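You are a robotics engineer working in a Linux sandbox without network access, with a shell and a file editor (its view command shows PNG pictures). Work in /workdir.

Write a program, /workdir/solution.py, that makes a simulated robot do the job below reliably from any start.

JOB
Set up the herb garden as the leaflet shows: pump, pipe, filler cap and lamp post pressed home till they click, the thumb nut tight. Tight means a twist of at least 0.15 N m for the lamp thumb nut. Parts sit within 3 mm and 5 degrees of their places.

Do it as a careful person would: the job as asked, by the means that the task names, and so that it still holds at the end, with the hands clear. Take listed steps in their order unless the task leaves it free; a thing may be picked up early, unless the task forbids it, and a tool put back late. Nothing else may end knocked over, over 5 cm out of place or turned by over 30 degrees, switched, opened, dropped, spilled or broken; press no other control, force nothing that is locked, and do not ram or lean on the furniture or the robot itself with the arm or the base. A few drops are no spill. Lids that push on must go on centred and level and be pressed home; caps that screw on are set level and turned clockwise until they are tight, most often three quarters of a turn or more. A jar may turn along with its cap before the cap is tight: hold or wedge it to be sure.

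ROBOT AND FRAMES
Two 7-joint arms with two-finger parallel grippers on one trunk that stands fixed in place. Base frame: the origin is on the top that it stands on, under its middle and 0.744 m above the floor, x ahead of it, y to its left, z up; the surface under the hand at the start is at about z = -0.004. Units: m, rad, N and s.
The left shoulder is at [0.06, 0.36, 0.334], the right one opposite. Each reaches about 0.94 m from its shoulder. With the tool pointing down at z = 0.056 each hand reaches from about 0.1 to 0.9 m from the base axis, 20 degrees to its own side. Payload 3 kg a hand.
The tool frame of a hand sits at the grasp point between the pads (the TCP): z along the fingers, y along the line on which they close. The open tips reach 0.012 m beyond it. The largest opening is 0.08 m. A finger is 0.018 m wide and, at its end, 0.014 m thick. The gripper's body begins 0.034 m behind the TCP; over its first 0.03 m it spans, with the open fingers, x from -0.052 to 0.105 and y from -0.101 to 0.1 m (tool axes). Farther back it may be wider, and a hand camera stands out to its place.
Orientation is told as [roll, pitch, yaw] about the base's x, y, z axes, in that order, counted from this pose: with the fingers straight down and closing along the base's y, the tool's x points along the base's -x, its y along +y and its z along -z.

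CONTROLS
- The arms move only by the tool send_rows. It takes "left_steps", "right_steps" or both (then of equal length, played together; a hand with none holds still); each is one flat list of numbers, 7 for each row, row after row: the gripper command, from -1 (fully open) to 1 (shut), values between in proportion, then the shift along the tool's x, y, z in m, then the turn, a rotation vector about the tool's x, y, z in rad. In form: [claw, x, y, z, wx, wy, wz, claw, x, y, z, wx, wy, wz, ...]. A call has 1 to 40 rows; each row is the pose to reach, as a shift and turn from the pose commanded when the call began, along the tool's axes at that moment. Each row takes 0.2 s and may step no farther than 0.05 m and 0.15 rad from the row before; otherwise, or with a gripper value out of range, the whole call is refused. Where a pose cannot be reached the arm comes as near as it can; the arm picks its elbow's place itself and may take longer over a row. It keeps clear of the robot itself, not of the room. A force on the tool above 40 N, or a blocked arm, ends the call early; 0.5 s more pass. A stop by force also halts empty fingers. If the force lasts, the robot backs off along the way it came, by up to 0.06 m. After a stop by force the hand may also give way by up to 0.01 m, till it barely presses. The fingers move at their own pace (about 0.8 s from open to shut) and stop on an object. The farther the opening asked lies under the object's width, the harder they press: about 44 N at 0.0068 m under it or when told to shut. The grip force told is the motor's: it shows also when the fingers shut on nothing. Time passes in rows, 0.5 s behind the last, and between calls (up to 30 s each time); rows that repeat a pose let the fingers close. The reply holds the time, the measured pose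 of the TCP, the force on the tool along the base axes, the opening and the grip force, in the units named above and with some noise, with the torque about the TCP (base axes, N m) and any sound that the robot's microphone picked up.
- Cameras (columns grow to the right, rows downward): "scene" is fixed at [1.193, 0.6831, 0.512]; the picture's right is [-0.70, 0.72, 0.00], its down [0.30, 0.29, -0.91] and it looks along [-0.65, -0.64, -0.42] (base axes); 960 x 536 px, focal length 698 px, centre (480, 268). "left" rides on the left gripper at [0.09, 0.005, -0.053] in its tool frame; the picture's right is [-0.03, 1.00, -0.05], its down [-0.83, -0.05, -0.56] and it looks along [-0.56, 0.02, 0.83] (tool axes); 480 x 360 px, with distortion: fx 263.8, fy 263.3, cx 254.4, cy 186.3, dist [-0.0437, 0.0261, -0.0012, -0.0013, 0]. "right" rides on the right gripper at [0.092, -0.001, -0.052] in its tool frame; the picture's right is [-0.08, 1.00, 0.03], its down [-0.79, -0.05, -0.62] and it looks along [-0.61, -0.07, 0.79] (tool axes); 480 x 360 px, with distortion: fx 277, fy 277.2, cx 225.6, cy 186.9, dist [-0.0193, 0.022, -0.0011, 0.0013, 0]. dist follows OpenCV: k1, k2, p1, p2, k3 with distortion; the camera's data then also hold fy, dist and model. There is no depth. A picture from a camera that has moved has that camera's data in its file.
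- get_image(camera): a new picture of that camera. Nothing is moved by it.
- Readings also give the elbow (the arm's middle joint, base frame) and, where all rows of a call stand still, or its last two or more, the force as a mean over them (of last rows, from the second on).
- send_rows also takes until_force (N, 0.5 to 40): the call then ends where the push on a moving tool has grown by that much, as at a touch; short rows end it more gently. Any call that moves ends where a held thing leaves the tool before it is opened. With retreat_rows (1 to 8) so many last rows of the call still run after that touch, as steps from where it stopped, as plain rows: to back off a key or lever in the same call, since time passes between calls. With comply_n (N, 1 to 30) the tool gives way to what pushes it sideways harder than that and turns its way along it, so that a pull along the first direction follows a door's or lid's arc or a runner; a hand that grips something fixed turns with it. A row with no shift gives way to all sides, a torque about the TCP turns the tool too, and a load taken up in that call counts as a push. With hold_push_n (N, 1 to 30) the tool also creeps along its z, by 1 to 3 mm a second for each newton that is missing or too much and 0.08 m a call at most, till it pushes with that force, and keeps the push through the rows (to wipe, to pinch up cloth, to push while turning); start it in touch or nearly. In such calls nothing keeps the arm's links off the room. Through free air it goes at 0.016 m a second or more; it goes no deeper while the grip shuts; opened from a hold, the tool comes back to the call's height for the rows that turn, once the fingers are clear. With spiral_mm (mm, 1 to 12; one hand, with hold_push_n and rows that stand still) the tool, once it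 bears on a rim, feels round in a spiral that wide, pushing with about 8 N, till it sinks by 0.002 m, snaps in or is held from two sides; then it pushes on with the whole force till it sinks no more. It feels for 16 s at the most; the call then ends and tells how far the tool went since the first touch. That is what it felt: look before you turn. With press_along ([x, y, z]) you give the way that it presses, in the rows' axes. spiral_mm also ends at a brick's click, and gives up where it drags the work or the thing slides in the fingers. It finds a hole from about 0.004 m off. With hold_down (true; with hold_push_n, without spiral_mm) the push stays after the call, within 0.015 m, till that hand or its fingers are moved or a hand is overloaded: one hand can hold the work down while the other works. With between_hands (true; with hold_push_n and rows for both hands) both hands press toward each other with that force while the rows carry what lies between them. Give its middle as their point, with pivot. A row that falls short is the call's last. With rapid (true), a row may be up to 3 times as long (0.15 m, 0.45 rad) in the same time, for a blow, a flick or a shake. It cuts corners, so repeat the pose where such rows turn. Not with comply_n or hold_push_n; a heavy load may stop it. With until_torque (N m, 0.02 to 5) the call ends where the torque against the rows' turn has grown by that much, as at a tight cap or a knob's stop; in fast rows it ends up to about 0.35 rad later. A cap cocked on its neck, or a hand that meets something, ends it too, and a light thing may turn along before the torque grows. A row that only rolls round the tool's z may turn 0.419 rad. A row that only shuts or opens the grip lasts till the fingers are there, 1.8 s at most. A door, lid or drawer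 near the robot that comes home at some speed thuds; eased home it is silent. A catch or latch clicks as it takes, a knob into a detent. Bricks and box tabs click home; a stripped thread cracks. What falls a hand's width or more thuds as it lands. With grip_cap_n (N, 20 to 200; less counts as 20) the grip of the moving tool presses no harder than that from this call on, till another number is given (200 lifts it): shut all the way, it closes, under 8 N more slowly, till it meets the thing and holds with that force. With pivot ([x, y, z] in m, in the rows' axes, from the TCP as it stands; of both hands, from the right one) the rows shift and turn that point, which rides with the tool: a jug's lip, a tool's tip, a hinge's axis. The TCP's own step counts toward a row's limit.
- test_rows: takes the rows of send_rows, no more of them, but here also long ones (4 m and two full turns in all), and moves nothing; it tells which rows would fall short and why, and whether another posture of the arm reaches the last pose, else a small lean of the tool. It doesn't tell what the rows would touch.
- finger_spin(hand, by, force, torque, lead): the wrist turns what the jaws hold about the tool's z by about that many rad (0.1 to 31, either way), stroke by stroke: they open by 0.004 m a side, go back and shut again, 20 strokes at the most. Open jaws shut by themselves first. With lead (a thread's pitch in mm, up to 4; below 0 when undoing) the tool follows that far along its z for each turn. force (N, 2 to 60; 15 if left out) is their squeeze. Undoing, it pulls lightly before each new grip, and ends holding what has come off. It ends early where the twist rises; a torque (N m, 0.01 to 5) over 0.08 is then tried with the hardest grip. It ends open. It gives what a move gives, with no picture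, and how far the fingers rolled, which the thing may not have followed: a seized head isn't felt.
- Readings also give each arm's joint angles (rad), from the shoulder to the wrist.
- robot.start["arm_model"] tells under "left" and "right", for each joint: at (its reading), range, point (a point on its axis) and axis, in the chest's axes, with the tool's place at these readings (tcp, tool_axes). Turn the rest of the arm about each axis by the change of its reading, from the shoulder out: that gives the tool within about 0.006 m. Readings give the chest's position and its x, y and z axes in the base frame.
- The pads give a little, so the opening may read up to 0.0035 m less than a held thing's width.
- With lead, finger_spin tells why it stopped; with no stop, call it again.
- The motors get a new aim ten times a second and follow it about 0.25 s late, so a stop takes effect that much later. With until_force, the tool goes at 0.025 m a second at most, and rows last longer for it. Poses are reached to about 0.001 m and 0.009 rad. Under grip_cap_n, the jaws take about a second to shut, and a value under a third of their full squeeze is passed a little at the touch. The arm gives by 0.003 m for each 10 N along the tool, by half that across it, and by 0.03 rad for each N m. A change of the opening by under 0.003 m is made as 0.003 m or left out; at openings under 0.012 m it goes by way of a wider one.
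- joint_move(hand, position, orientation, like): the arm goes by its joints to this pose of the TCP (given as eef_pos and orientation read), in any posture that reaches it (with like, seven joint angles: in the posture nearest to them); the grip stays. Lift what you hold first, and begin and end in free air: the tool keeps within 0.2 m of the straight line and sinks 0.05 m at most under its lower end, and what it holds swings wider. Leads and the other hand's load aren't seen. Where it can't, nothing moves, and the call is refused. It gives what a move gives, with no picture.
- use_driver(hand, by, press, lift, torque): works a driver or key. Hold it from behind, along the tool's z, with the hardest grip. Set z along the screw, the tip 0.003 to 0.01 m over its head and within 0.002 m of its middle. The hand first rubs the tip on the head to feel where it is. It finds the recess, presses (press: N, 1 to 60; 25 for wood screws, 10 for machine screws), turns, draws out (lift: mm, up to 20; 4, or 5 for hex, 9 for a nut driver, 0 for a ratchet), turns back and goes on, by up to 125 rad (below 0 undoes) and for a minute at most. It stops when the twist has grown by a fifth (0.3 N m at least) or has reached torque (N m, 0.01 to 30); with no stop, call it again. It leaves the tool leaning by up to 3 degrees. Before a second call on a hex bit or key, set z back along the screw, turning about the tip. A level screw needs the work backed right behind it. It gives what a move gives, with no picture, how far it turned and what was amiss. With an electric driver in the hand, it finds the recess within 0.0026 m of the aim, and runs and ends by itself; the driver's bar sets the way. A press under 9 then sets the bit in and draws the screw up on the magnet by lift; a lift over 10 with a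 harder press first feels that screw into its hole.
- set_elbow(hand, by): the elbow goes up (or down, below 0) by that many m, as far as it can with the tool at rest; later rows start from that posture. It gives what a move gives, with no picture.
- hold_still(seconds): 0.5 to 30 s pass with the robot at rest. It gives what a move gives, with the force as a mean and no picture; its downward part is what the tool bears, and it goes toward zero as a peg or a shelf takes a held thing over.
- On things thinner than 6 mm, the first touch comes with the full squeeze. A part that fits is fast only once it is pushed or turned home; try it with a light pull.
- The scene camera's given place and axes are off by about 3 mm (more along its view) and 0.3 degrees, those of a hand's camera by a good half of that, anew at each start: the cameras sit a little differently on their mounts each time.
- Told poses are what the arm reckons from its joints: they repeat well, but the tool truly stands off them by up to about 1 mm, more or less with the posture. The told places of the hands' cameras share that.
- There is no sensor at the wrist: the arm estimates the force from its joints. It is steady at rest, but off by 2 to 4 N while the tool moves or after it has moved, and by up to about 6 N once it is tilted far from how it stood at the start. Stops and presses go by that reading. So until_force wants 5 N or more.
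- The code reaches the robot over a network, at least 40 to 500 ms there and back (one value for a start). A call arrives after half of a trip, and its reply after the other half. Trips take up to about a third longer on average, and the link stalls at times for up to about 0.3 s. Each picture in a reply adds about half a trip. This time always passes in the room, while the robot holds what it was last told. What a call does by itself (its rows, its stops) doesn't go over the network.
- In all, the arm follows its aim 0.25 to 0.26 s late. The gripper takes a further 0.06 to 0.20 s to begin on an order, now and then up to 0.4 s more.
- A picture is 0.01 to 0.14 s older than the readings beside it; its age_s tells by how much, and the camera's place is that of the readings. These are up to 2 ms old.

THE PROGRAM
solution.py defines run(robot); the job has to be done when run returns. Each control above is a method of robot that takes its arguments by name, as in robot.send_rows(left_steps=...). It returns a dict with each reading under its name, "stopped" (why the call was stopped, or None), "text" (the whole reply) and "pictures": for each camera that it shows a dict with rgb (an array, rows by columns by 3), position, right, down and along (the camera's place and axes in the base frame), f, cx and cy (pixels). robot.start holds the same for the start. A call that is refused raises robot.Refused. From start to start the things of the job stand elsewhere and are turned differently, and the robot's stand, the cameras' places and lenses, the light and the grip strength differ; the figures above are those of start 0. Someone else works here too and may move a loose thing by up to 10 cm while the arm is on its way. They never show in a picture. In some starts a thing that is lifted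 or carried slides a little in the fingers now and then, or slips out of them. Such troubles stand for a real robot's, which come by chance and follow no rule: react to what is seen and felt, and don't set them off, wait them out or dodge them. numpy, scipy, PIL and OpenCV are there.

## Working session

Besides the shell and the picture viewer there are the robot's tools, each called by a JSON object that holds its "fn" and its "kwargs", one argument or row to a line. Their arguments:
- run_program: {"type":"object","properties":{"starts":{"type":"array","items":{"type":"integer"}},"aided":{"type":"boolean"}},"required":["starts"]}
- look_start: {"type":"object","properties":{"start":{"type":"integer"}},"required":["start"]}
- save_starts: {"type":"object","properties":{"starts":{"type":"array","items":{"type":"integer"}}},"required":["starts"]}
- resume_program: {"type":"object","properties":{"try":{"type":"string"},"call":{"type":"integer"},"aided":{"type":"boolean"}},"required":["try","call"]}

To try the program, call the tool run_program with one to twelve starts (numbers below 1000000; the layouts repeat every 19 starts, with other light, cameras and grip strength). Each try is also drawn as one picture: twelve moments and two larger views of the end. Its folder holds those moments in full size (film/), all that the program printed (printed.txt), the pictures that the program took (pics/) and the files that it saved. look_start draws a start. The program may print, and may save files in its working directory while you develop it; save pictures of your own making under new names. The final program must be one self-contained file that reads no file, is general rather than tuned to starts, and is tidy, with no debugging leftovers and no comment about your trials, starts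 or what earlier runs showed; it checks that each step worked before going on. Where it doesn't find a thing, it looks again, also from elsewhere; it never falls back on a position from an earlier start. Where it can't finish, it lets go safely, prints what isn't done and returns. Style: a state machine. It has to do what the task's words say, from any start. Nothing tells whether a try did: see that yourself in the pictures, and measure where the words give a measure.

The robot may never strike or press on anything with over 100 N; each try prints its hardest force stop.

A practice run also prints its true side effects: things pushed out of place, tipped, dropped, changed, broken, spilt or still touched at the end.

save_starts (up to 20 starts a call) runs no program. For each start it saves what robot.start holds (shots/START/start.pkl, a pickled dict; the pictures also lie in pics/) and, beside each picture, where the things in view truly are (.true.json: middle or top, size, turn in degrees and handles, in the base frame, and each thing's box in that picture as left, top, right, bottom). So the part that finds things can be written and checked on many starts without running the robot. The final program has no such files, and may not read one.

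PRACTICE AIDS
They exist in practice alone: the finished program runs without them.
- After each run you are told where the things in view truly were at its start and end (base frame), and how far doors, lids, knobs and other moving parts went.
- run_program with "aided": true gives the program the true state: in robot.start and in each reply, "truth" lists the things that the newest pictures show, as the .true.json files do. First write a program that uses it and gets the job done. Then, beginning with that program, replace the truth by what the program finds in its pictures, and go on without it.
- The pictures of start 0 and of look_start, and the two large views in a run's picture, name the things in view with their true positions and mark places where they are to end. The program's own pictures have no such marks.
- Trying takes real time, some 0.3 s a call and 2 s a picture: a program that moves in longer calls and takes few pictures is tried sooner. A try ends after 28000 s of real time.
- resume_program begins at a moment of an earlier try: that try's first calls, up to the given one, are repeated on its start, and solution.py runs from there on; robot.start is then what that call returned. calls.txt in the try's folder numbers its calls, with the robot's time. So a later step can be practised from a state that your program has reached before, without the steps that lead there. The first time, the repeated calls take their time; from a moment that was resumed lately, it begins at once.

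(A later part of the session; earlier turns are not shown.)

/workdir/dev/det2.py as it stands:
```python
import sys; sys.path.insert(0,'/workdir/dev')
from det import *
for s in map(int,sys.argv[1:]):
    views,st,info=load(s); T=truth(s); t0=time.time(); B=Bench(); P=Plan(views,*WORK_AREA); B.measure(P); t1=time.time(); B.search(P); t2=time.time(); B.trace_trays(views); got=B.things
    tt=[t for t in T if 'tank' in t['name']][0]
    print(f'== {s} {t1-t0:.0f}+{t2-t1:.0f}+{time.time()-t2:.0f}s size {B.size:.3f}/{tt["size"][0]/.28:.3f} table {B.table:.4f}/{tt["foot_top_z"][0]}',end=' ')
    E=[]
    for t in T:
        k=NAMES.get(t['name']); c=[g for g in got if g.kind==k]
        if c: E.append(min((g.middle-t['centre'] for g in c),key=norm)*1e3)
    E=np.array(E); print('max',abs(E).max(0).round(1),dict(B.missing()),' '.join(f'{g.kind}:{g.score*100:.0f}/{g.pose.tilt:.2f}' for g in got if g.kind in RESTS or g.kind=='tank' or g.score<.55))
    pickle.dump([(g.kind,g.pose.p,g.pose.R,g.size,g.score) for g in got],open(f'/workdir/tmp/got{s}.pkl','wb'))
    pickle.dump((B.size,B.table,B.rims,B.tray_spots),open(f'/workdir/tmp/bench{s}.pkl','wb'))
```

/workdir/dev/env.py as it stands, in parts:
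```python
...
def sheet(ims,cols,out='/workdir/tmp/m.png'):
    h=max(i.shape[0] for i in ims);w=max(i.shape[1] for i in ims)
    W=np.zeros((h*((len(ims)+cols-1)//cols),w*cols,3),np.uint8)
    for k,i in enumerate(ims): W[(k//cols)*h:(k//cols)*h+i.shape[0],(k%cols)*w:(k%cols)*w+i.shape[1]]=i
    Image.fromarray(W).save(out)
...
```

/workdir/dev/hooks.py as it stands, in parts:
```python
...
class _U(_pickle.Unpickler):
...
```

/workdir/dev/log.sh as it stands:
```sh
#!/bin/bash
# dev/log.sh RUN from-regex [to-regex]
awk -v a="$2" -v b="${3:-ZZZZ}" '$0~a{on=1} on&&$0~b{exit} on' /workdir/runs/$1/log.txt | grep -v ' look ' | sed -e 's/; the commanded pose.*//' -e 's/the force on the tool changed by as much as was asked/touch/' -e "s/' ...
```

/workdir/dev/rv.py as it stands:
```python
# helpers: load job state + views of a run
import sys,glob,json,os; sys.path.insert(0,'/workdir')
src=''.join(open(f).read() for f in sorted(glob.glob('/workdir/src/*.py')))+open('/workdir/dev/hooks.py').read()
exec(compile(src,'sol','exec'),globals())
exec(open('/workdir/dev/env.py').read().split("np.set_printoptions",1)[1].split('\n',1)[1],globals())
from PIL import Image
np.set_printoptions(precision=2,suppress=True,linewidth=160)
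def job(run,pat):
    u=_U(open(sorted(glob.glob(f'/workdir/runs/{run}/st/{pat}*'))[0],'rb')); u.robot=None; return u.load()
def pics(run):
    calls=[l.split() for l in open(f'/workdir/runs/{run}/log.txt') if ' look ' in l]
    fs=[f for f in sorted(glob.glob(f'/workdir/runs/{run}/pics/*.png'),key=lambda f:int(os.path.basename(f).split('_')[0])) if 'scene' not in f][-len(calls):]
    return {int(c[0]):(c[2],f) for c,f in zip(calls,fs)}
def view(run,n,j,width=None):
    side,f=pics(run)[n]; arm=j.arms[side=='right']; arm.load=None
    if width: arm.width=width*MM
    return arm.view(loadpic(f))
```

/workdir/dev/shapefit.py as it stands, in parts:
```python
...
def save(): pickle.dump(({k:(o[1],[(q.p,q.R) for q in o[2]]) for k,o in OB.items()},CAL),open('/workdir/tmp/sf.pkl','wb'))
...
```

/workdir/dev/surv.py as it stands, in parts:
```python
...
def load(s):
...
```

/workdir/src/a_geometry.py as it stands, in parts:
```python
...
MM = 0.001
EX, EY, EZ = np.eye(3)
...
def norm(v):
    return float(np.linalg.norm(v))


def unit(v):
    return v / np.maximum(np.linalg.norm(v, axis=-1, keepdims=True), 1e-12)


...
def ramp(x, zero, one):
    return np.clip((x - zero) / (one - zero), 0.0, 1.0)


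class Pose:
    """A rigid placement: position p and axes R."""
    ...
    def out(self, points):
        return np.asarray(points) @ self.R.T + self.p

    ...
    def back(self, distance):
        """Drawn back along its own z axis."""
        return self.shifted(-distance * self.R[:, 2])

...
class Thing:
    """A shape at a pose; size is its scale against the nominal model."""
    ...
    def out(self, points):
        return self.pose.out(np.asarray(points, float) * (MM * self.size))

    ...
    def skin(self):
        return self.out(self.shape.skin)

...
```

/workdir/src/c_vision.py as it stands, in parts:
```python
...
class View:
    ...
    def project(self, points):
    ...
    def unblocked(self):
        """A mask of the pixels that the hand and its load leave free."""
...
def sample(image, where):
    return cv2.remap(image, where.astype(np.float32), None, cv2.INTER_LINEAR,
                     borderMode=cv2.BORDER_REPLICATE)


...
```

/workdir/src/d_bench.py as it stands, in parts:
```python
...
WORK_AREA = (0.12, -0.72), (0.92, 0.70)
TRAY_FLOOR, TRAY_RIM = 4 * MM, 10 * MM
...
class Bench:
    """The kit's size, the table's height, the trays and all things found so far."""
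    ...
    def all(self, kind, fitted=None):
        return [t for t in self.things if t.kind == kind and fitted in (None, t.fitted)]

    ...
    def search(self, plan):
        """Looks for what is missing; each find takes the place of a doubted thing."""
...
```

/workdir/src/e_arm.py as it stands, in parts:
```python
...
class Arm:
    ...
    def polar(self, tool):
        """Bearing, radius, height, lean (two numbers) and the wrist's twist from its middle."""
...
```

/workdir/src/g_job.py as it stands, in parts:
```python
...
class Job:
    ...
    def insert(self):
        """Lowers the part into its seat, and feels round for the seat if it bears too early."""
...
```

```bash
cd /workdir && dev/log.sh 024_start4 'call 28[0-9]' 'call 3[4-9][0-9]' | cut -c1-170 | head -70; echo ...; dev/log.sh 024_start4 '^' | tail -25 | cut -c1-170
```

```text
CHOOSE pipe call 288 t488 wall461
APPROACH pipe call 288 t488 wall461
  289 t492 R n11  p(419.8,-420.2,330.2) F(0,3,1) w80.0 g0.1
  291 t497 L n14  p(765.2,278.4,154.7) F(0,0,2) w59.8 g0.1
    fit settle pipe s0.75 d(0.2,-0.5,0) a(-0.1,0,0.2) -> p(770.8,302.0,4.2) tilt97.0
  294 t501 L n7  p(767.5,290.9,56.1) F(0,-1,0) w31.9 g0.1
    fit settle pipe s0.72 d(0.6,0.2,0.3) a(0.2,0,-0.3) -> p(771.5,302.1,4.6) tilt97.2
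GRASP pipe call 295 t501 wall470
    choice left cost45.6 hand_over w17.8 open32 gc0.0 tool(770.1,296.4,7.2) polar(-0.09,0.71,0.01,0.12,-0.02,-0.93)
  296 t503 L n3  p(768.3,292.1,42.2) F(1,1,1) w31.9 g0.1
  297 t506 L n9 {uf: 6} p(769.6,295.1,11.8) F(1,-1,1) w31.9 g0.1 >> stopped in row 9: touch
  298 t508 L n3  p(769.7,295.7,12.9) F(1,-1,1) w31.9 g0.1
  299 t514 L n2 {grip_cap_n: 200} p(769.6,295.7,12.9) F(0,-1,1) w19.5 g36
  300 t515 L n4  p(769.5,296.1,61.7) F(1,-0,-3) w20.1 g36
HAND_OVER pipe call 300 t515 wall487
  301 t520 L n17  p(520.7,19.2,320.9) F(2,1,-0) w16.7 g36 >> heard: thud
  302 t523 R n12  p(520.6,-102.3,430.4) F(2,2,1) w60.1 g0
  303 t525 R n4  p(520.9,-74.3,401.8) F(2,2,1) w60.1 g0.1
    fit hand_over pipe s0.59 d(-0.4,0.8,-0.6) a(0,0.7,-0.1) -> p(521.5,17.1,311.3) tilt45.7
  305 t527 R n4  p(520.8,-60.0,344.3) F(2,2,1) w60.1 g0.1
    fit hand_over pipe s0.59 d(-0.2,-0.4,0.1) a(0,0.2,0.1) -> p(521.1,16.9,311.3) tilt46.0
  307 t529 R n3  p(521.1,-32.6,359.4) F(1,2,0) w27.0 g0.1
  308 t532 R n8 {uf: 6} p(521.0,-10.7,338.4) F(2,3,-0) w27.0 g0.2
  309 t533 R n2 {grip_cap_n: 200} p(520.9,-10.7,338.3) F(2,2,0) w9.9 g36
  310 t535 L n2  p(521.0,19.2,320.7) F(2,1,-1) w36.6 g0
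  311 t537 L n5  p(521.2,89.2,391.8) F(2,0,-1) w36.6 g0.2
  312 t541 L n11  p(418.7,418.4,329.4) F(2,-1,0) w36.6 g0.1
CARRY pipe call 312 t541 wall519
  313 t545 R n15  p(363.3,-64.6,186.3) F(-0,2,2) w9.9 g36
    fit load pipe s0.78 d(0,0,0.2) a(0,0,0) -> p(363.5,-64.1,148.1) tilt0.1
    fit host tank s0.90 d(0.3,-0.4,1.1) a(0,0,0) -> p(406.5,-22.7,-5.0)
    fit host pump s0.61 d(0.2,0.5,0) a(0,0,0.1) -> p(364.0,-64.1,2.6)
  315 t547 R n5  p(363.1,-63.9,102.4) F(1,2,2) w9.9 g36
    fit load pipe s0.72 d(0,0,0.1) a(0,0,0) -> p(362.9,-63.5,64.1) tilt0.1
    fit host tank s0.82 d(-0.1,-0.1,0.2) a(0,0,0.1) -> p(406.4,-22.7,-4.8)
    fit host pump s0.61 d(-0.3,-0.5,0) a(0,0,0.1) -> p(363.7,-64.7,2.8)
INSERT pipe call 316 t547 wall528
    seated(363.5,-64.6,79.2) polar(0.77,0.42,0.08,-0.00,-0.00,1.31) seat(363.7,-64.7,40.4)
  317 t549 R n3  p(363.4,-63.9,93.8) F(0,2,1) w9.9 g36
  318 t552 R n8 {uf: 6} p(363.7,-64.4,86.7) F(0,4,0) w9.9 g36 >> stopped in row 7: touch
  319 t555 R n5 {hold_push_n: 8, spiral_mm: 4} p(363.4,-64.8,80.0) F(2,1,3) w9.9 g36 >> went: [-0.0005, -0.0005, -0.0068] stopped in row 5: it sank and bears again, or is
  320 t556 Rjoint_move n0  p(363.3,-64.9,80.2) F(1,0,2) w9.9 g36
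  321 t558 R n4 {uf: 6} p(363.4,-64.8,80.0) F(-0,2,4) w9.9 g36 >> stopped in row 3: touch
PRESS pipe call 321 t558 wall540
  322 t560 R n22 {uf: 22} p(363.1,-65.2,78.3) F(1,3,1) w9.9 g36 >> heard: snap stopped in row 10: touch
CHECK pipe call 322 t560 wall544
  323 t562 R n2  p(363.1,-65.2,78.3) F(-0,3,0) w16.7 g0
  324 t564 R n4  p(363.1,-65.2,128.0) F(-1,2,-0) w16.7 g0.1
    fit check pipe s0.71 d(-0.5,0.4,0.1) a(0,0,0) -> p(362.8,-64.9,39.6)
CHOOSE deck call 325 t564 wall548
APPROACH deck call 325 t564 wall548
  327 t568 R n11  p(412.3,-438.0,170.6) F(-0,1,3) w60.5 g0.1
    fit settle deck s0.93 d(0.1,2.0,0) a(0,0,0) -> p(419.5,-420.2,-0.6)
  330 t572 R n7  p(413.1,-433.6,70.4) F(2,2,0) w22.3 g0.1
    fit settle deck s0.93 d(0,-0.3,0.2) a(0,0,-0.1) -> p(419.5,-420.5,-0.4)
GRASP deck call 331 t572 wall554
    choice right cost0.2 carry w8.8 open23 gc0.0 tool(413.3,-435.3,20.8) polar(-0.21,0.36,0.02,0.00,0.00,2.17)
  332 t574 R n3  p(412.9,-435.1,55.6) F(0,3,0) w22.3 g0.1
  333 t577 R n9 {uf: 6} p(413.3,-435.3,21.1) F(0,3,1) w22.3 g0
  334 t578 R n2 {grip_cap_n: 200} p(413.2,-435.4,21.0) F(2,1,0) w8.1 g36
  335 t580 R n4  p(412.6,-435.1,70.3) F(1,2,-0) w8.1 g36
CARRY deck call 335 t580 wall561
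  336 t584 R n17  p(536.3,-59.4,279.9) F(1,1,-0) w8.1 g36
    fit load deck s0.84 d(0.1,0.3,0.5) a(0,0,0) -> p(551.2,-64.4,258.6) tilt0.3
    fit host tank s0.85 d(0.9,-1.1,0.1) a(0,0,-0.2) -> p(407.3,-23.9,-4.7)
  338 t588 R n10  p(393.6,-19.6,115.9) F(1,1,-1) w8.1 g36
    fit load deck s0.80 d(0,0.1,0) a(0,0,0) -> p(408.1,-24.0,94.5) tilt0.1
    fit host tank s0.85 d(-0.2,-0.1,0) a(0,0,0) -> p(407.1,-24.0,-4.7)
INSERT deck call 339 t588 wall572
    seated(392.1,-19.5,82.5) polar(0.80,0.48,0.08,0.00,-0.00,-0.30) seat(407.1,-24.0,60.6)
...
!! TROUBLE it found no way there; nothing moved
RECOVER pot call 382 t662 wall650
!! TROUBLE it found no way there; nothing moved
RECOVER pot call 383 t662 wall650
!! TROUBLE it found no way there; nothing moved
RECOVER pot call 384 t662 wall650
!! TROUBLE it found no way there; nothing moved
RECOVER pot call 385 t662 wall651
!! TROUBLE it found no way there; nothing moved
RECOVER pot call 386 t662 wall651
!! TROUBLE it found no way there; nothing moved
RECOVER pot call 387 t662 wall651
!! TROUBLE it found no way there; nothing moved
RECOVER pot call 388 t662 wall652
!! TROUBLE it found no way there; nothing moved
RECOVER pot call 389 t662 wall652
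!! TROUBLE it found no way there; nothing moved
RECOVER pot call 390 t662 wall652
!! TROUBLE it found no way there; nothing moved
RECOVER pot call 391 t662 wall653
!! TROUBLE it found no way there; nothing moved
RECOVER pot call 392 t662 wall653
!! TROUBLE it found no way there; nothing moved
FINISH pot call 393 t662 wall653
  394 t672 L n17  p(419.0,419.9,328.9) F(1,0,-0) w68.8 g0.1
```

View /workdir/runs/024_start4/film.png

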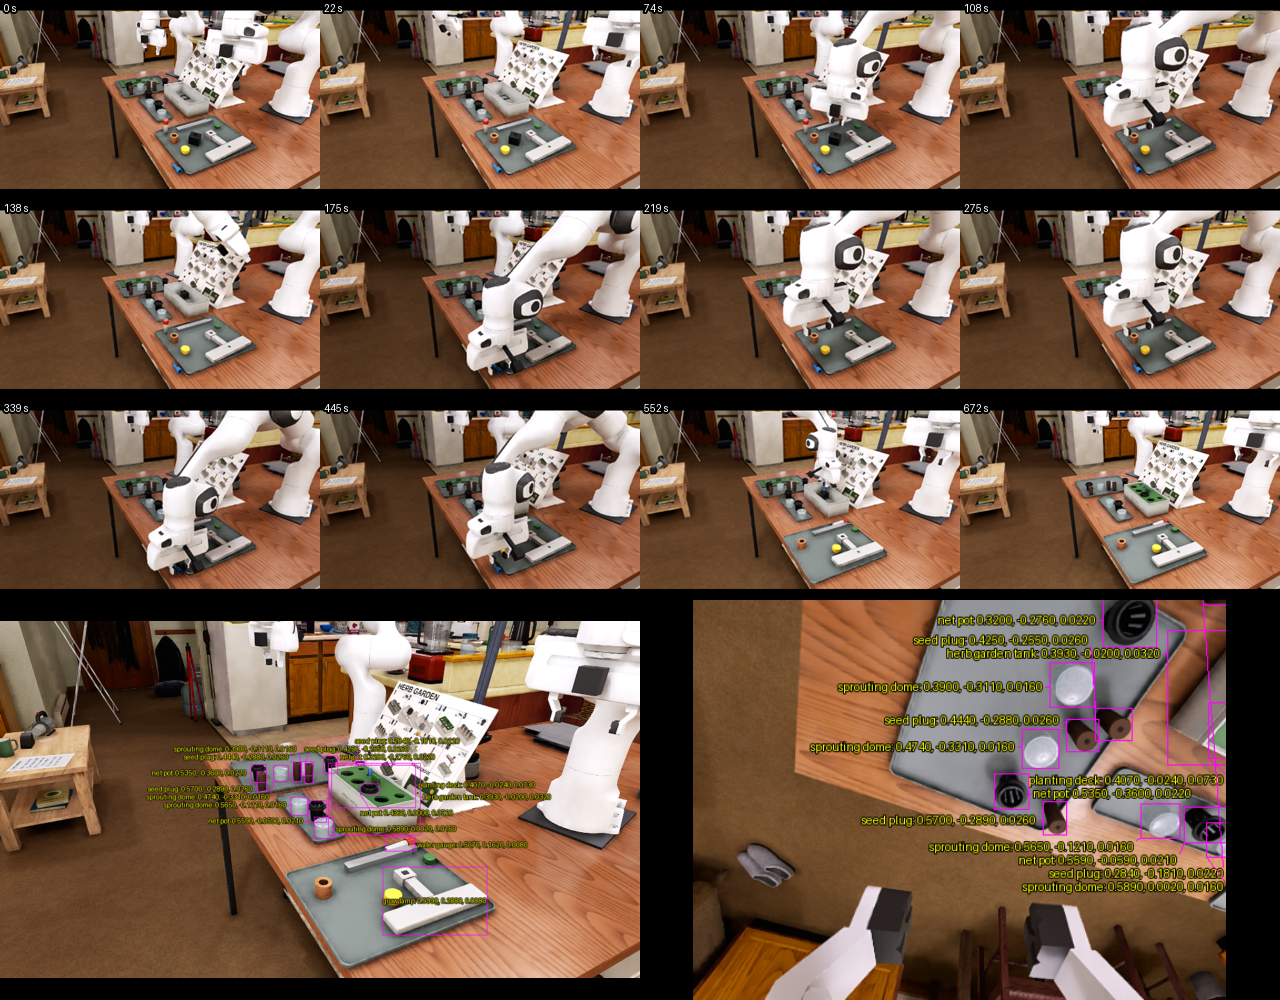

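```bash
cd /workdir && cat dev/det.py | head -30 && (OMP_NUM_THREADS=1 python3 dev/det2.py 0 1 2 3 4 5 6 7 8 9 > tmp/d1.txt 2>&1 & OMP_NUM_THREADS=1 python3 dev/det2.py 10 11 12 13 14 15 16 17 18 > tmp/d2.txt 2>&1; wait; cat tmp/d1.txt tmp/d2.txt)
```

```text
import sys; sys.path.insert(0,'/workdir/dev')
from surv import *
NAMES={'herb garden tank':'tank','planting deck':'deck','net pot':'pot','seed plug':'plug','sprouting dome':'dome','water gauge':'gauge','grow lamp':'lamp'}
def truth(s):
    out={}
    for c in('scene','left','right'):
        for t in json.load(open(f'/workdir/shots/{s}/pics/000_{c}.true.json'))['things']:
            out[(t['name'],tuple(t['centre']))]=t
    return list(out.values())
if __name__=='__main__':
    s=int(sys.argv[1]); t0=time.time(); views,st,info=load(s); print('load',time.time()-t0,[round(b.score,2) for b,_,_ in info.values()])
    T=truth(s)
    for t in T: print(t['name'],t['centre'],t.get('size'),t.get('yaw'),t.get('tilt'))
    size=[t for t in T if 'tank' in t['name']][0]['size'][0]/0.28; ground=[t for t in T if 'deck' in t['name']][0]['foot_top_z'][0]
    P=Plan(views,(0.15,-0.72),(0.92,0.70)); print(P.cells)
    for kind in SHAPES:
        for rest in RESTS.get(kind,[UPRIGHT]):
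            t0=time.time(); F=P.search(kind,rest,size,ground-(0.004 if kind=='tank' else 0),7 if kind in('pot','plug','dome') else 3)
            print(kind,round(time.time()-t0,1),[(f.middle[:2].round(3).tolist(),round(f.score,2)) for f in F])
== 0 15+19+0s size 1.049/1.050 table -0.0041/-0.004 max [241.   95.6   3.4] {'plug': 1} tank:91/0.00 pipe:71/0.00 post:62/1.57 pump:58/0.00
== 1 14+17+0s size 1.047/1.050 table -0.0004/-0.003 max [1.3 1.6 2.6] {} tank:82/0.00 pump:63/0.00 post:62/1.58 pipe:61/1.68
== 2 13+17+0s size 0.943/0.950 table -0.0048/-0.006 max [1.3 1.2 1.6] {} tank:80/0.00 pump:64/0.00 post:62/1.57 pipe:58/1.68
== 3 13+15+0s size 0.976/0.982 table -0.0055/-0.005 max [1.3 1.6 3. ] {} tank:83/0.00 pump:61/0.00 post:57/1.57 pipe:55/1.68
== 4 11+15+0s size 0.927/0.929 table -0.0064/-0.006 max [0.9 0.8 2.6] {} tank:84/0.00 pump:68/0.00 post:63/1.57 pipe:26/1.68
== 5 12+14+0s size 0.986/0.993 table -0.0058/-0.006 max [1.5 0.7 1.6] {} tank:82/0.00 pump:68/0.00 post:60/1.57 pipe:45/1.69
== 6 13+16+0s size 0.932/0.939 table -0.0065/-0.01 max [2.5 1.6 2.9] {} tank:76/0.00 pump:62/0.00 post:57/1.58 pipe:47/1.68
== 7 14+16+0s size 0.928/0.932 table -0.0089/-0.009 max [1.9 1.4 1.1] {} tank:74/0.00 pump:63/1.59 post:56/1.57 pipe:50/1.68
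== 8 14+18+0s size 0.974/0.979 table -0.0072/-0.008 max [2.6 2.  2.5] {} tank:77/0.00 pump:65/0.00 post:59/1.58 pipe:53/1.66
== 9 14+16+0s size 0.975/0.979 table -0.0019/-0.001 max [1.3 1.  1.9] {} tank:80/0.00 pump:59/0.00 post:56/1.56 pipe:53/1.67
== 10 14+17+0s size 1.044/1.046 table -0.0013/-0.002 max [0.9 1.7 1.4] {} tank:89/0.00 pump:65/1.58 post:64/1.57 pipe:60/1.69
== 11 14+17+0s size 0.968/0.971 table 0.0000/-0.001 max [2.8 0.9 1. ] {} tank:84/0.00 pipe:64/1.69 pump:63/0.00 post:60/1.57
== 12 12+17+0s size 1.018/1.021 table -0.0068/-0.007 max [0.9 0.8 1.7] {} tank:83/0.00 pump:63/0.00 post:60/1.57 pipe:49/1.68
== 13 13+15+0s size 0.972/0.979 table -0.0013/-0.001 max [1.9 1.4 2.2] {} tank:82/0.00 post:62/1.57 pipe:61/1.69 pump:61/1.58
== 14 11+15+0s size 1.041/1.043 table -0.0034/-0.003 max [0.7 3.6 2.1] {} tank:75/0.00 pump:62/1.57 pipe:61/1.69 post:61/1.57 plug:43/0.00
== 15 13+16+0s size 1.050/1.054 table -0.0045/-0.003 max [1.2 1.3 2.8] {} tank:82/0.00 pump:68/0.00 pipe:67/0.00 post:53/1.57
== 16 13+16+0s size 0.959/0.961 table -0.0080/-0.008 max [1.  1.4 1.9] {} tank:87/0.00 pump:64/1.59 post:60/1.56 pipe:42/1.68
== 17 15+17+0s size 1.064/1.068 table -0.0017/-0.003 max [1.3 0.9 1.6] {} tank:91/0.00 pump:73/0.00 post:65/1.57 pipe:50/1.69
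== 18 13+17+0s size 0.993/1.000 table -0.0026/-0.003 max [1.5 2.2 2.5] {} tank:74/0.00 pump:71/1.56 post:54/1.57 pipe:47/1.68
```

```bash
cd /workdir && python3 - <<'E'
import re,glob,collections
D=collections.defaultdict(list)
for f in glob.glob('runs/0[12]*_start*/log.txt'):
    kind=w=None
    for l in open(f):
        m=re.match(r'GRASP (\w+)',l)
        if m: kind=m[1]
        m=re.search(r'choice \w+ cost\S+ (\w+) w([\d.]+)',l)
        if m: w=float(m[2]); use=m[1]
        m=re.search(r'grip_cap_n.* w([\d.]+) g',l)
        if m and w: D[kind,use].append(round(float(m[1])-w,1)); w=None
for k,v in D.items(): print(k,min(v),max(v),len(v))
E
```

```text
('pot', 'carry') -7.7 -0.1 18
('plug', 'carry') -19.4 -7.0 18
('dome', 'carry') -1.8 -0.3 12
('cap', 'carry') -1.0 -0.6 4
('gauge', 'carry') -1.1 -0.9 4
('post', 'set_aside') -0.5 -0.5 1
('post', 'hand_over') -0.7 -0.4 2
('lamp', 'carry') -0.3 -0.2 3
('pump', 'carry') -1.1 -0.7 5
('pipe', 'hand_over') -1.1 1.7 4
('deck', 'carry') -0.7 -0.3 5
('nut', 'carry') -0.2 -0.1 3
('pipe', 'set_aside') -1.0 -1.0 1
('pipe', 'carry') -1.1 -1.1 1
```

```bash
cd /workdir && cat > dev/masks.py <<'E'
import sys; sys.path.insert(0,'/workdir/dev')
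from det import *
def bench(s):
    B=Bench(); B.size,B.table,B.rims,B.tray_spots=pickle.load(open(f'/workdir/tmp/bench{s}.pkl','rb'))
    B.things=[Thing(k,Pose(p,R),z) for k,p,R,z,_ in pickle.load(open(f'/workdir/tmp/got{s}.pkl','rb'))]
    return B
if __name__=='__main__':
  ims=[]
  for s in range(19):
    views,st,info=load(s); self=bench(s)
    cell = 2 * MM
    xs, ys = (np.arange(low, high, cell) for low, high in zip(*WORK_AREA))
    grid = np.stack(np.meshgrid(xs, ys, [self.table + TRAY_RIM], indexing="ij"), -1)[:, :, 0]
    votes = np.zeros(grid.shape[:2], np.float32)
    for view in views:
        red, _, blue = cv2.split(view.rgb.astype(np.float32) / view.white)
        vote = 1 - 2 * ramp((red - blue) / (red + blue + 20), 0.03, 0.13)
        for thing in self.things:
            hull = cv2.convexHull(view.project(thing.skin()).astype(np.int32))
            cv2.fillConvexPoly(vote, hull, 0)
            cv2.polylines(vote, [hull], True, 0, 7)
        votes += sample(vote * view.unblocked(), view.project(grid))
    np.save(f'/workdir/tmp/votes{s}.npy',votes)
    im=np.zeros(votes.shape+(3,),np.uint8); im[votes>.5]=(150,150,160); im[votes<-.5]=(130,70,30)
    for t in self.things:
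        q=((t.skin()[:,:2]-WORK_AREA[0])/cell).astype(int); q=q[(q>=0).all(1)&(q<votes.shape).all(1)]
        im[q[:,0],q[:,1]]={'post':(255,0,255),'pipe':(0,128,255),'pump':(255,255,0),'lamp':(255,255,255),'leaflet':(0,60,90),'nut':(255,0,0)}.get(t.kind,(0,200,0))
    im=cv2.resize(im,None,fx=.55,fy=.55,interpolation=cv2.INTER_AREA); cv2.putText(im,str(s),(3,20),0,.7,(255,255,0),2); ims.append(im)
  sheet(ims,4)
E
python3 dev/masks.py
```

```text
(no output)
```

View /workdir/tmp/m.png

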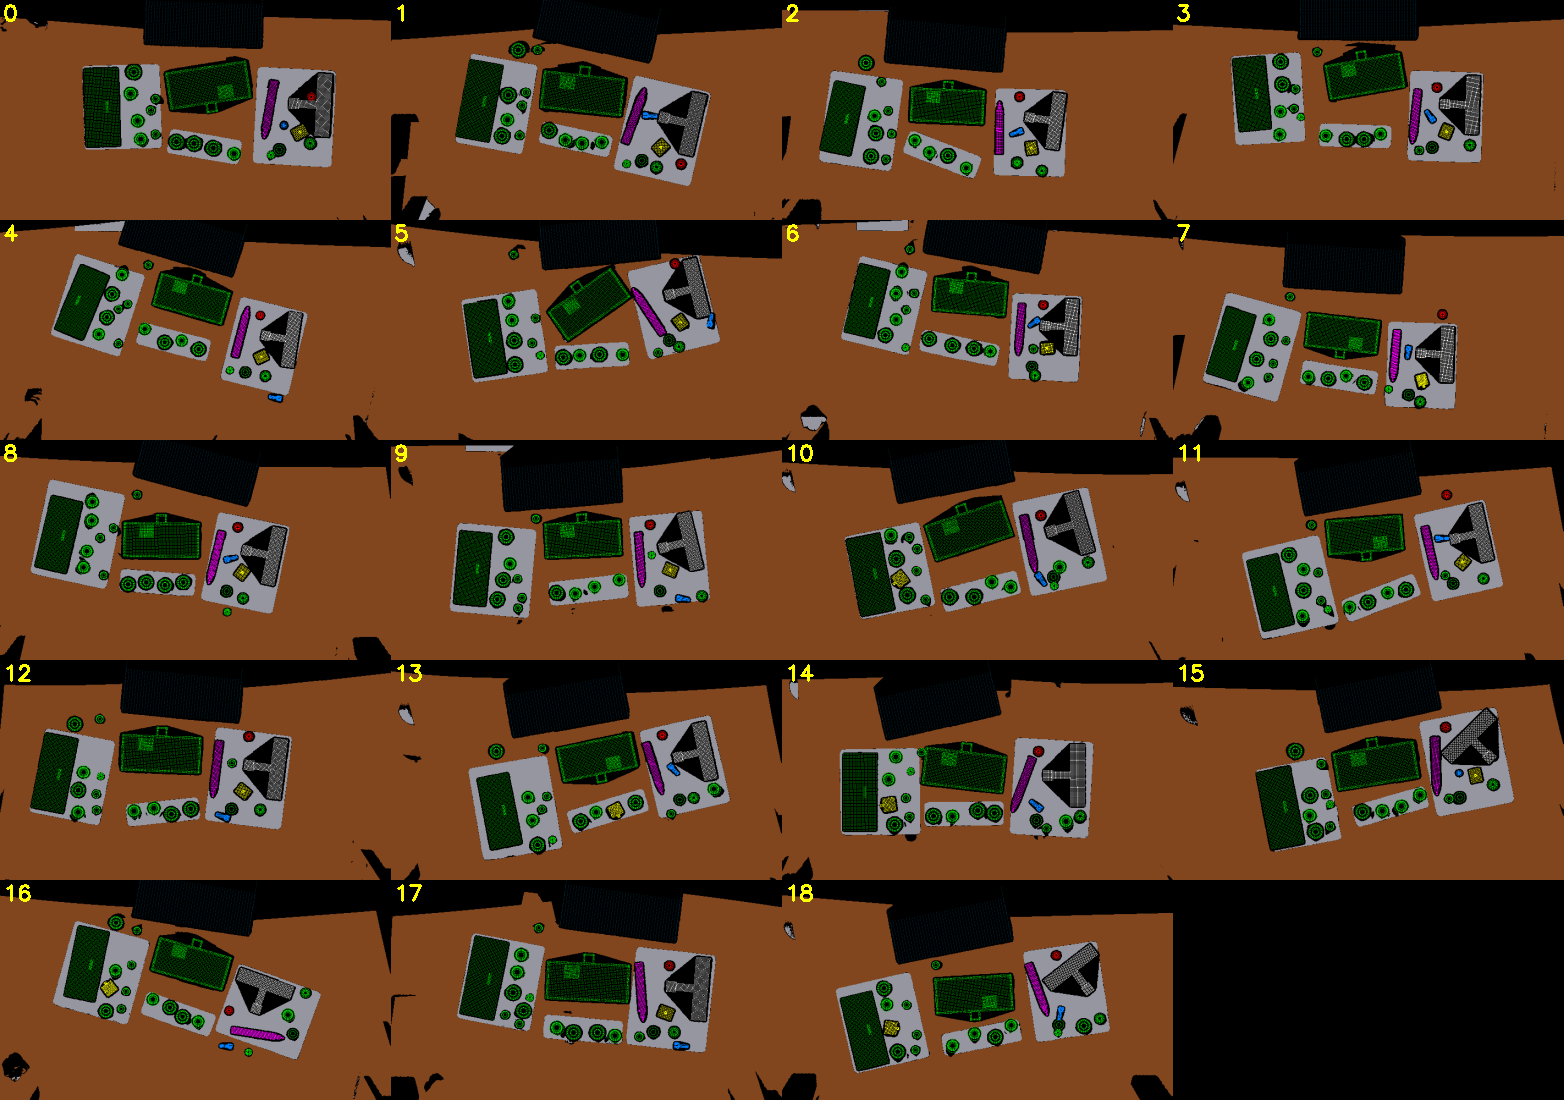

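```bash
cd /workdir && cat > tmp/e.py <<'E'
import sys; sys.path.insert(0,'/workdir/dev')
from rv import *
import rv,pickle
st=pickle.load(open('/workdir/shots/0/start.pkl','rb'))
m=st['arm_model']['left']
print(m if len(str(m))<1500 else {k:v for k,v in m.items()})
def elbow(arm,tool):
    w=tool.back(0.21).p; out=unit((w-arm.shoulder)*(1,1,0))
    z=tool.R[:,2]; w=w-0.088*unit(out-z*(out@z))
    d=w-arm.shoulder; L=norm(d); a=(0.3266**2-0.3928**2+L*L)/(2*L); h=math.sqrt(max(0.3266**2-a*a,0))
    return w,arm.shoulder+a*d/L+h*unit(EZ-d*d[2]/L/L)
E=[]
for f in sorted(glob.glob('/workdir/runs/024_start*/st/*.pkl')):
    u=rv._U(open(f,'rb')); u.robot=None; j=u.load()
    for a in j.arms:
        e=np.array(a.reading[a.side+'_elbow']); w,p=elbow(a,a.pose); E.append(np.r_[(e-p)*(1,a.sign,1)*1e3])
        if 'recover' in f and a is j.arm and 'start0' in f and 'plug' in f: print(f[-32:],a.side,a.pose.p,a.polar(a.pose),e,p,w,a.reading[a.side+'_joint angles'])
E=np.array(E); print(len(E),np.percentile(E,[1,10,50,90,99],axis=0))
E
python3 tmp/e.py | cut -c1-1300 | head -20
```

```text
{'at': [0.0932, -0.16598, 0.04189, 2.33368, 0.00838, 0.97354, 0.13177], 'range': [[-2.86234, 2.86234], [-1.72788, 1.72788], [-2.86234, 2.86234], [0.10472, 3.03687], [-2.86234, 2.86234], [-0.57596, 3.12414], [-3.64774, 2.07694]], 'point': [[0.06, 0.36, 0.0], [0.06, 0.36, 0.0], [0.008, 0.3649, 0.3117], [0.0886, 0.3539, 0.3253], [0.4494, 0.3061, 0.1777], [0.4494, 0.3061, 0.1777], [0.5367, 0.2947, 0.0707]], 'axis': [[0.0, 0.0, -1.0], [0.093, 0.9957, 0.0], [0.1645, -0.0154, -0.9863], [0.134, 0.991, 0.0069], [-0.8201, 0.107, 0.5622], [0.1294, 0.9916, 0.0], [-0.0002, 0.0001, 1.0]], 'slides': [False, False, False, False, False, False, False], 'tcp': [0.5367, 0.2947, -0.0293], 'tool_axes': [[-1.0, -0.002,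 -0.0002], [-0.002, 1.0, -0.0001], [0.0002, -0.0001, -1.0]]}
_start0/st/0226_recover_plug.pkl left [ 0.24 -0.26  0.11] [-1.28  0.64  0.11 -0.   -0.02 -1.59] [0.14 0.13 0.55] [0.13 0.13 0.56] [ 0.22 -0.17  0.32] [1.218, 0.578, 0.066, 1.869, -0.056, 0.679, -2.344]
_start0/st/0281_recover_plug.pkl left [ 0.24 -0.25  0.11] [-1.28  0.64  0.11 -0.   -0.02 -1.59] [0.14 0.13 0.55] [0.13 0.13 0.56] [ 0.22 -0.17  0.32] [1.199, 0.574, 0.091, 1.876, -0.073, 0.679, -2.334]
_start0/st/0315_recover_plug.pkl left [ 0.24 -0.26  0.11] [-1.29  0.64  0.11 -0.   -0.02 -1.59] [0.14 0.13 0.55] [0.13 0.13 0.56] [ 0.22 -0.17  0.32] [1.218, 0.578, 0.072, 1.871, -0.056, 0.679, -2.346]
_start0/st/0349_recover_plug.pkl left [ 0.24 -0.26  0.1 ] [-1.28  0.64  0.1  -0.   -0.02 -1.59] [0.1  0.12 0.55] [0.13 0.13 0.55] [ 0.22 -0.17  0.31] [1.447, 0.586, -0.173, 1.871, 0.157, 0.675, -2.484]
_start0/st/0383_recover_plug.pkl left [ 0.24 -0.26  0.1 ] [-1.29  0.64  0.1  -0.   -0.02 -1.6 ] [0.09 0.12 0.55] [0.13 0.13 0.55] [ 0.21 -0.17  0.31] [1.52, 0.597, -0.248, 1.869, 0.225, 0.684, -2.525]
_start0/st/0418_recover_plug.pkl left [ 0.24 -0.26  0.1 ] [-1.29  0.64  0.1  -0.   -0.02 -1.59] [0.07 0.11 0.54] [0.13 0.13 0.55] [ 0.22 -0.17  0.31] [1.669, 0.635, -0.408, 1.861, 0.379, 0.702, -2.62]
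_start0/st/0452_recover_plug.pkl left [ 0.24 -0.25  0.1 ] [-1.28  0.64  0.1   0.    0.   -1.6 ] [0.06 0.11 0.54] [0.13 0.13 0.55] [ 0.22 -0.17  0.31] [1.716, 0.646, -0.463, 1.862, 0.415, 0.73, -2.648]
_start0/st/0486_recover_plug.pkl left [ 0.24 -0.26  0.11] [-1.28  0.64  0.11 -0.   -0.02 -1.59] [0.13 0.13 0.55] [0.13 0.13 0.55] [ 0.22 -0.17  0.31] [1.304, 0.579, -0.021, 1.866, 0.021, 0.681, -2.395]
_start0/st/0521_recover_plug.pkl left [ 0.24 -0.26  0.1 ] [-1.28  0.64  0.1  -0.01 -0.02 -1.6 ] [0.07 0.11 0.54] [0.13 0.13 0.55] [ 0.22 -0.17  0.31] [1.655, 0.637, -0.396, 1.857, 0.372, 0.7, -2.618]
_start0/st/0555_recover_plug.pkl left [ 0.24 -0.25  0.11] [-1.28  0.64  0.11 -0.   -0.02 -1.6 ] [0.12 0.13 0.55] [0.13 0.13 0.56] [ 0.22 -0.17  0.31] [1.353, 0.578, -0.075, 1.876, 0.07, 0.674, -2.428]
_start0/st/0590_recover_plug.pkl left [ 0.24 -0.26  0.1 ] [-1.28  0.64  0.1  -0.   -0.03 -1.59] [0.07 0.11 0.54] [0.13 0.13 0.55] [ 0.22 -0.17  0.3 ] [1.665, 0.641, -0.405, 1.862, 0.384, 0.689, -2.623]
_start0/st/0625_recover_plug.pkl left [ 0.24 -0.26  0.1 ] [-1.28  0.64  0.1   0.   -0.02 -1.59] [0.11 0.12 0.55] [0.13 0.13 0.55] [ 0.22 -0.17  0.31] [1.388, 0.586, -0.11, 1.868, 0.098, 0.675, -2.44]
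_start0/st/0660_recover_plug.pkl left [ 0.24 -0.25  0.09] [-1.28  0.64  0.09 -0.   -0.01 -1.59] [0.07 0.11 0.54] [0.13 0.13 0.55] [ 0.22 -0.17  0.3 ] [1.672, 0.651, -0.412, 1.857, 0.389, 0.7, -2.627]
_start0/st/0694_recover_plug.pkl left [ 0.24 -0.25  0.1 ] [-1.28  0.64  0.1   0.    0.   -1.6 ] [0.12 0.12 0.55] [0.13 0.13 0.55] [ 0.22 -0.17  0.31] [1.372, 0.583, -0.094, 1.873, 0.073, 0.689, -2.431]
_start0/st/0729_recover_plug.pkl left [ 0.24 -0.26  0.09] [-1.28  0.64  0.09 -0.01 -0.02 -1.6 ] [0.07 0.11 0.54] [0.13 0.12 0.55] [ 0.22 -0.17  0.3 ] [1.632, 0.651, -0.37, 1.854, 0.36, 0.688, -2.611]
1088 [[ -61.5   -72.88 -228.41]
 [ -12.7   -25.53 -140.48]
 [  -2.82   32.61   -2.64]
 [  47.28  239.7    -0.48]
```

```bash
cd /workdir && cat > tmp/e.py <<'E'
import sys; sys.path.insert(0,'/workdir/dev')
from rv import *
import rv
for run in ('024_start1','024_start2'):
  out={'left':[],'right':[]}
  for f in sorted(glob.glob(f'/workdir/runs/{run}/st/*.pkl')):
    if not ('grasp' in f or 'insert' in f): continue
    u=rv._U(open(f,'rb')); u.robot=None; j=u.load(); a=j.arm
    q=a.reading[a.side+'_joint angles']; out[a.side].append(f"{os.path.basename(f)[5]}{a.polar(a.pose)[5]:.1f}/{q[2]:.1f}/{a.reading[a.side+'_elbow'][2]:.2f}")
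  for k,v in out.items(): print(run,k,' '.join(v[:26]))
E
python3 tmp/e.py; dev/log.sh 024_start4 'call 36[0-9]' | head -22 | cut -c1-200
```

```text
024_start1 left g-1.2/-0.1/0.57 i-1.3/0.2/0.58 g-0.6/0.0/0.60 g-2.2/-0.4/0.61 g-0.0/0.1/0.55 i0.7/0.1/0.63 g-0.7/0.2/0.58 i-0.0/-0.1/0.63 g0.2/0.2/0.52 i-0.5/0.1/0.61 g-0.6/-0.1/0.52 i1.6/-0.3/0.63 g0.1/-0.2/0.53 i-0.7/0.1/0.60 g-2.3/-0.5/0.58 g-2.3/-2.2/0.54 g-2.3/-1.8/0.40 g-2.3/-1.7/0.36 g-2.3/-1.7/0.36 g-2.3/-1.8/0.36 g-2.3/-1.7/0.36 g-2.3/-1.7/0.36 g-2.3/-1.7/0.36
024_start1 right i1.6/-0.2/0.63 g-0.9/-0.4/0.62 i-0.1/-0.2/0.62 g0.1/-0.2/0.56 i1.1/-0.1/0.63 g-0.0/-0.2/0.53 i-1.1/-0.3/0.61 g-0.1/-0.5/0.61 i-0.9/-0.3/0.64 g-0.5/-0.5/0.63 i0.0/-0.4/0.63 g0.1/-0.5/0.59 i-0.1/-0.4/0.64 g-0.1/-0.6/0.64 i-0.0/-0.4/0.61 g0.1/-0.7/0.63 i0.3/-0.7/0.62 g-0.1/-0.8/0.56 i-0.1/-1.0/0.64 g1.5/-2.1/0.49 i-0.1/-1.9/0.48
024_start2 left g-0.4/-0.1/0.56 i-1.5/0.3/0.52 g-0.0/-0.1/0.56 g0.3/0.1/0.47 i0.6/0.1/0.59 g-0.1/-0.1/0.50 i1.5/-0.1/0.59 g0.1/-0.1/0.52 i-1.2/0.3/0.52 g-1.9/0.3/0.54 g-1.9/0.1/0.54 g-1.9/-0.0/0.54 g-1.9/-0.3/0.54 g1.3/0.2/0.61 i0.3/0.5/0.62
024_start2 right i1.9/-0.3/0.63 g-0.7/-0.6/0.59 i0.2/-0.4/0.62 g0.0/-0.4/0.57 i-1.0/-0.5/0.62 g-0.0/-0.4/0.55 i-0.8/0.2/0.61 g0.3/-0.0/0.62 i-0.4/0.2/0.63 g-0.0/-0.1/0.65 i-0.1/0.1/0.64 g-0.1/-0.0/0.63 i-0.0/0.2/0.62 g-0.1/-0.0/0.60 i0.1/0.2/0.60 g-0.0/-0.0/0.55 i0.1/0.2/0.63 g0.7/-0.8/0.65 i-0.1/-0.5/0.63 g0.0/-0.5/0.58 i-0.0/-0.3/0.61 g0.1/-0.4/0.54 i0.6/-0.3/0.62 g-0.1/-0.3/0.51 i0.1/-0.3/0.60 i-1.4/-0.5/0.66
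CARRY pot call 362 t625 wall610
  363 t629 R n15  p(435.9,-1.8,218.3) F(-0,2,1) w34.4 g20
    fit load pot s0.46 d(0,0,-0.3) a(0,0,0) -> p(435.3,-0.7,167.7) tilt0.5
    fit host tank s0.89 d(-0.2,1.5,0.3) a(0,0,0.1) -> p(407.0,-22.5,-4.4)
    fit host deck s0.78 d(0.3,-0.1,0) a(0,0,0) -> p(407.2,-22.7,60.6)
  365 t632 R n5  p(435.5,-0.9,132.5) F(-1,2,-0) w34.4 g19
    fit load pot s0.37 d(0,0.1,-0.2) a(0,0,0) -> p(435.4,-0.6,82.1) tilt0.2
    fit load pot s0.49 d(0,0.1,1.3) a(0,-0.7,0) -> p(434.9,-0.3,80.6) tilt0.8
    fit load pot s0.53 d(-0.9,0,1.8) a(0,-0.3,0) -> p(434.4,0,80.0) tilt0.4
    fit host tank s0.62 d(-2.3,0.5,-0.3) a(0,0,-0.1) -> p(404.6,-22.1,-4.7)
    fit host deck s0.74 d(2.3,-0.7,0) a(0,0,0.1) -> p(407.2,-22.9,60.3)
INSERT pot call 366 t632 wall618
    seated(435.2,-0.5,81.9) polar(0.76,0.52,0.08,-0.01,-0.00,1.05) seat(435.1,-0.6,29.2)
  367 t634 R n3  p(435.1,-0.4,124.0) F(2,3,1) w34.4 g20
  368 t637 R n8 {uf: 6} p(435.4,-0.4,112.9) F(0,4,0) w34.4 g20
  369 t639 R n8 {uf: 6} p(435.4,0.1,89.6) F(3,3,1) w34.4 g20
  370 t642 R n9 {uf: 6} p(435.6,0,81.4) F(2,2,2) w34.4 g20 >> stopped in row 9: touch
CHECK pot call 370 t642 wall629
  371 t643 R n2  p(435.5,-0.6,81.1) F(0,2,0) w40.6 g0.1
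  372 t645 R n4  p(435.4,-1.2,131.3) F(-1,2,2) w40.6 g0
    fit check pot s0.77 d(0.1,0.6,0.1) a(0,0,0) -> p(435.6,0.6,28.8)
CHOOSE pot call 373 t645 wall634
```

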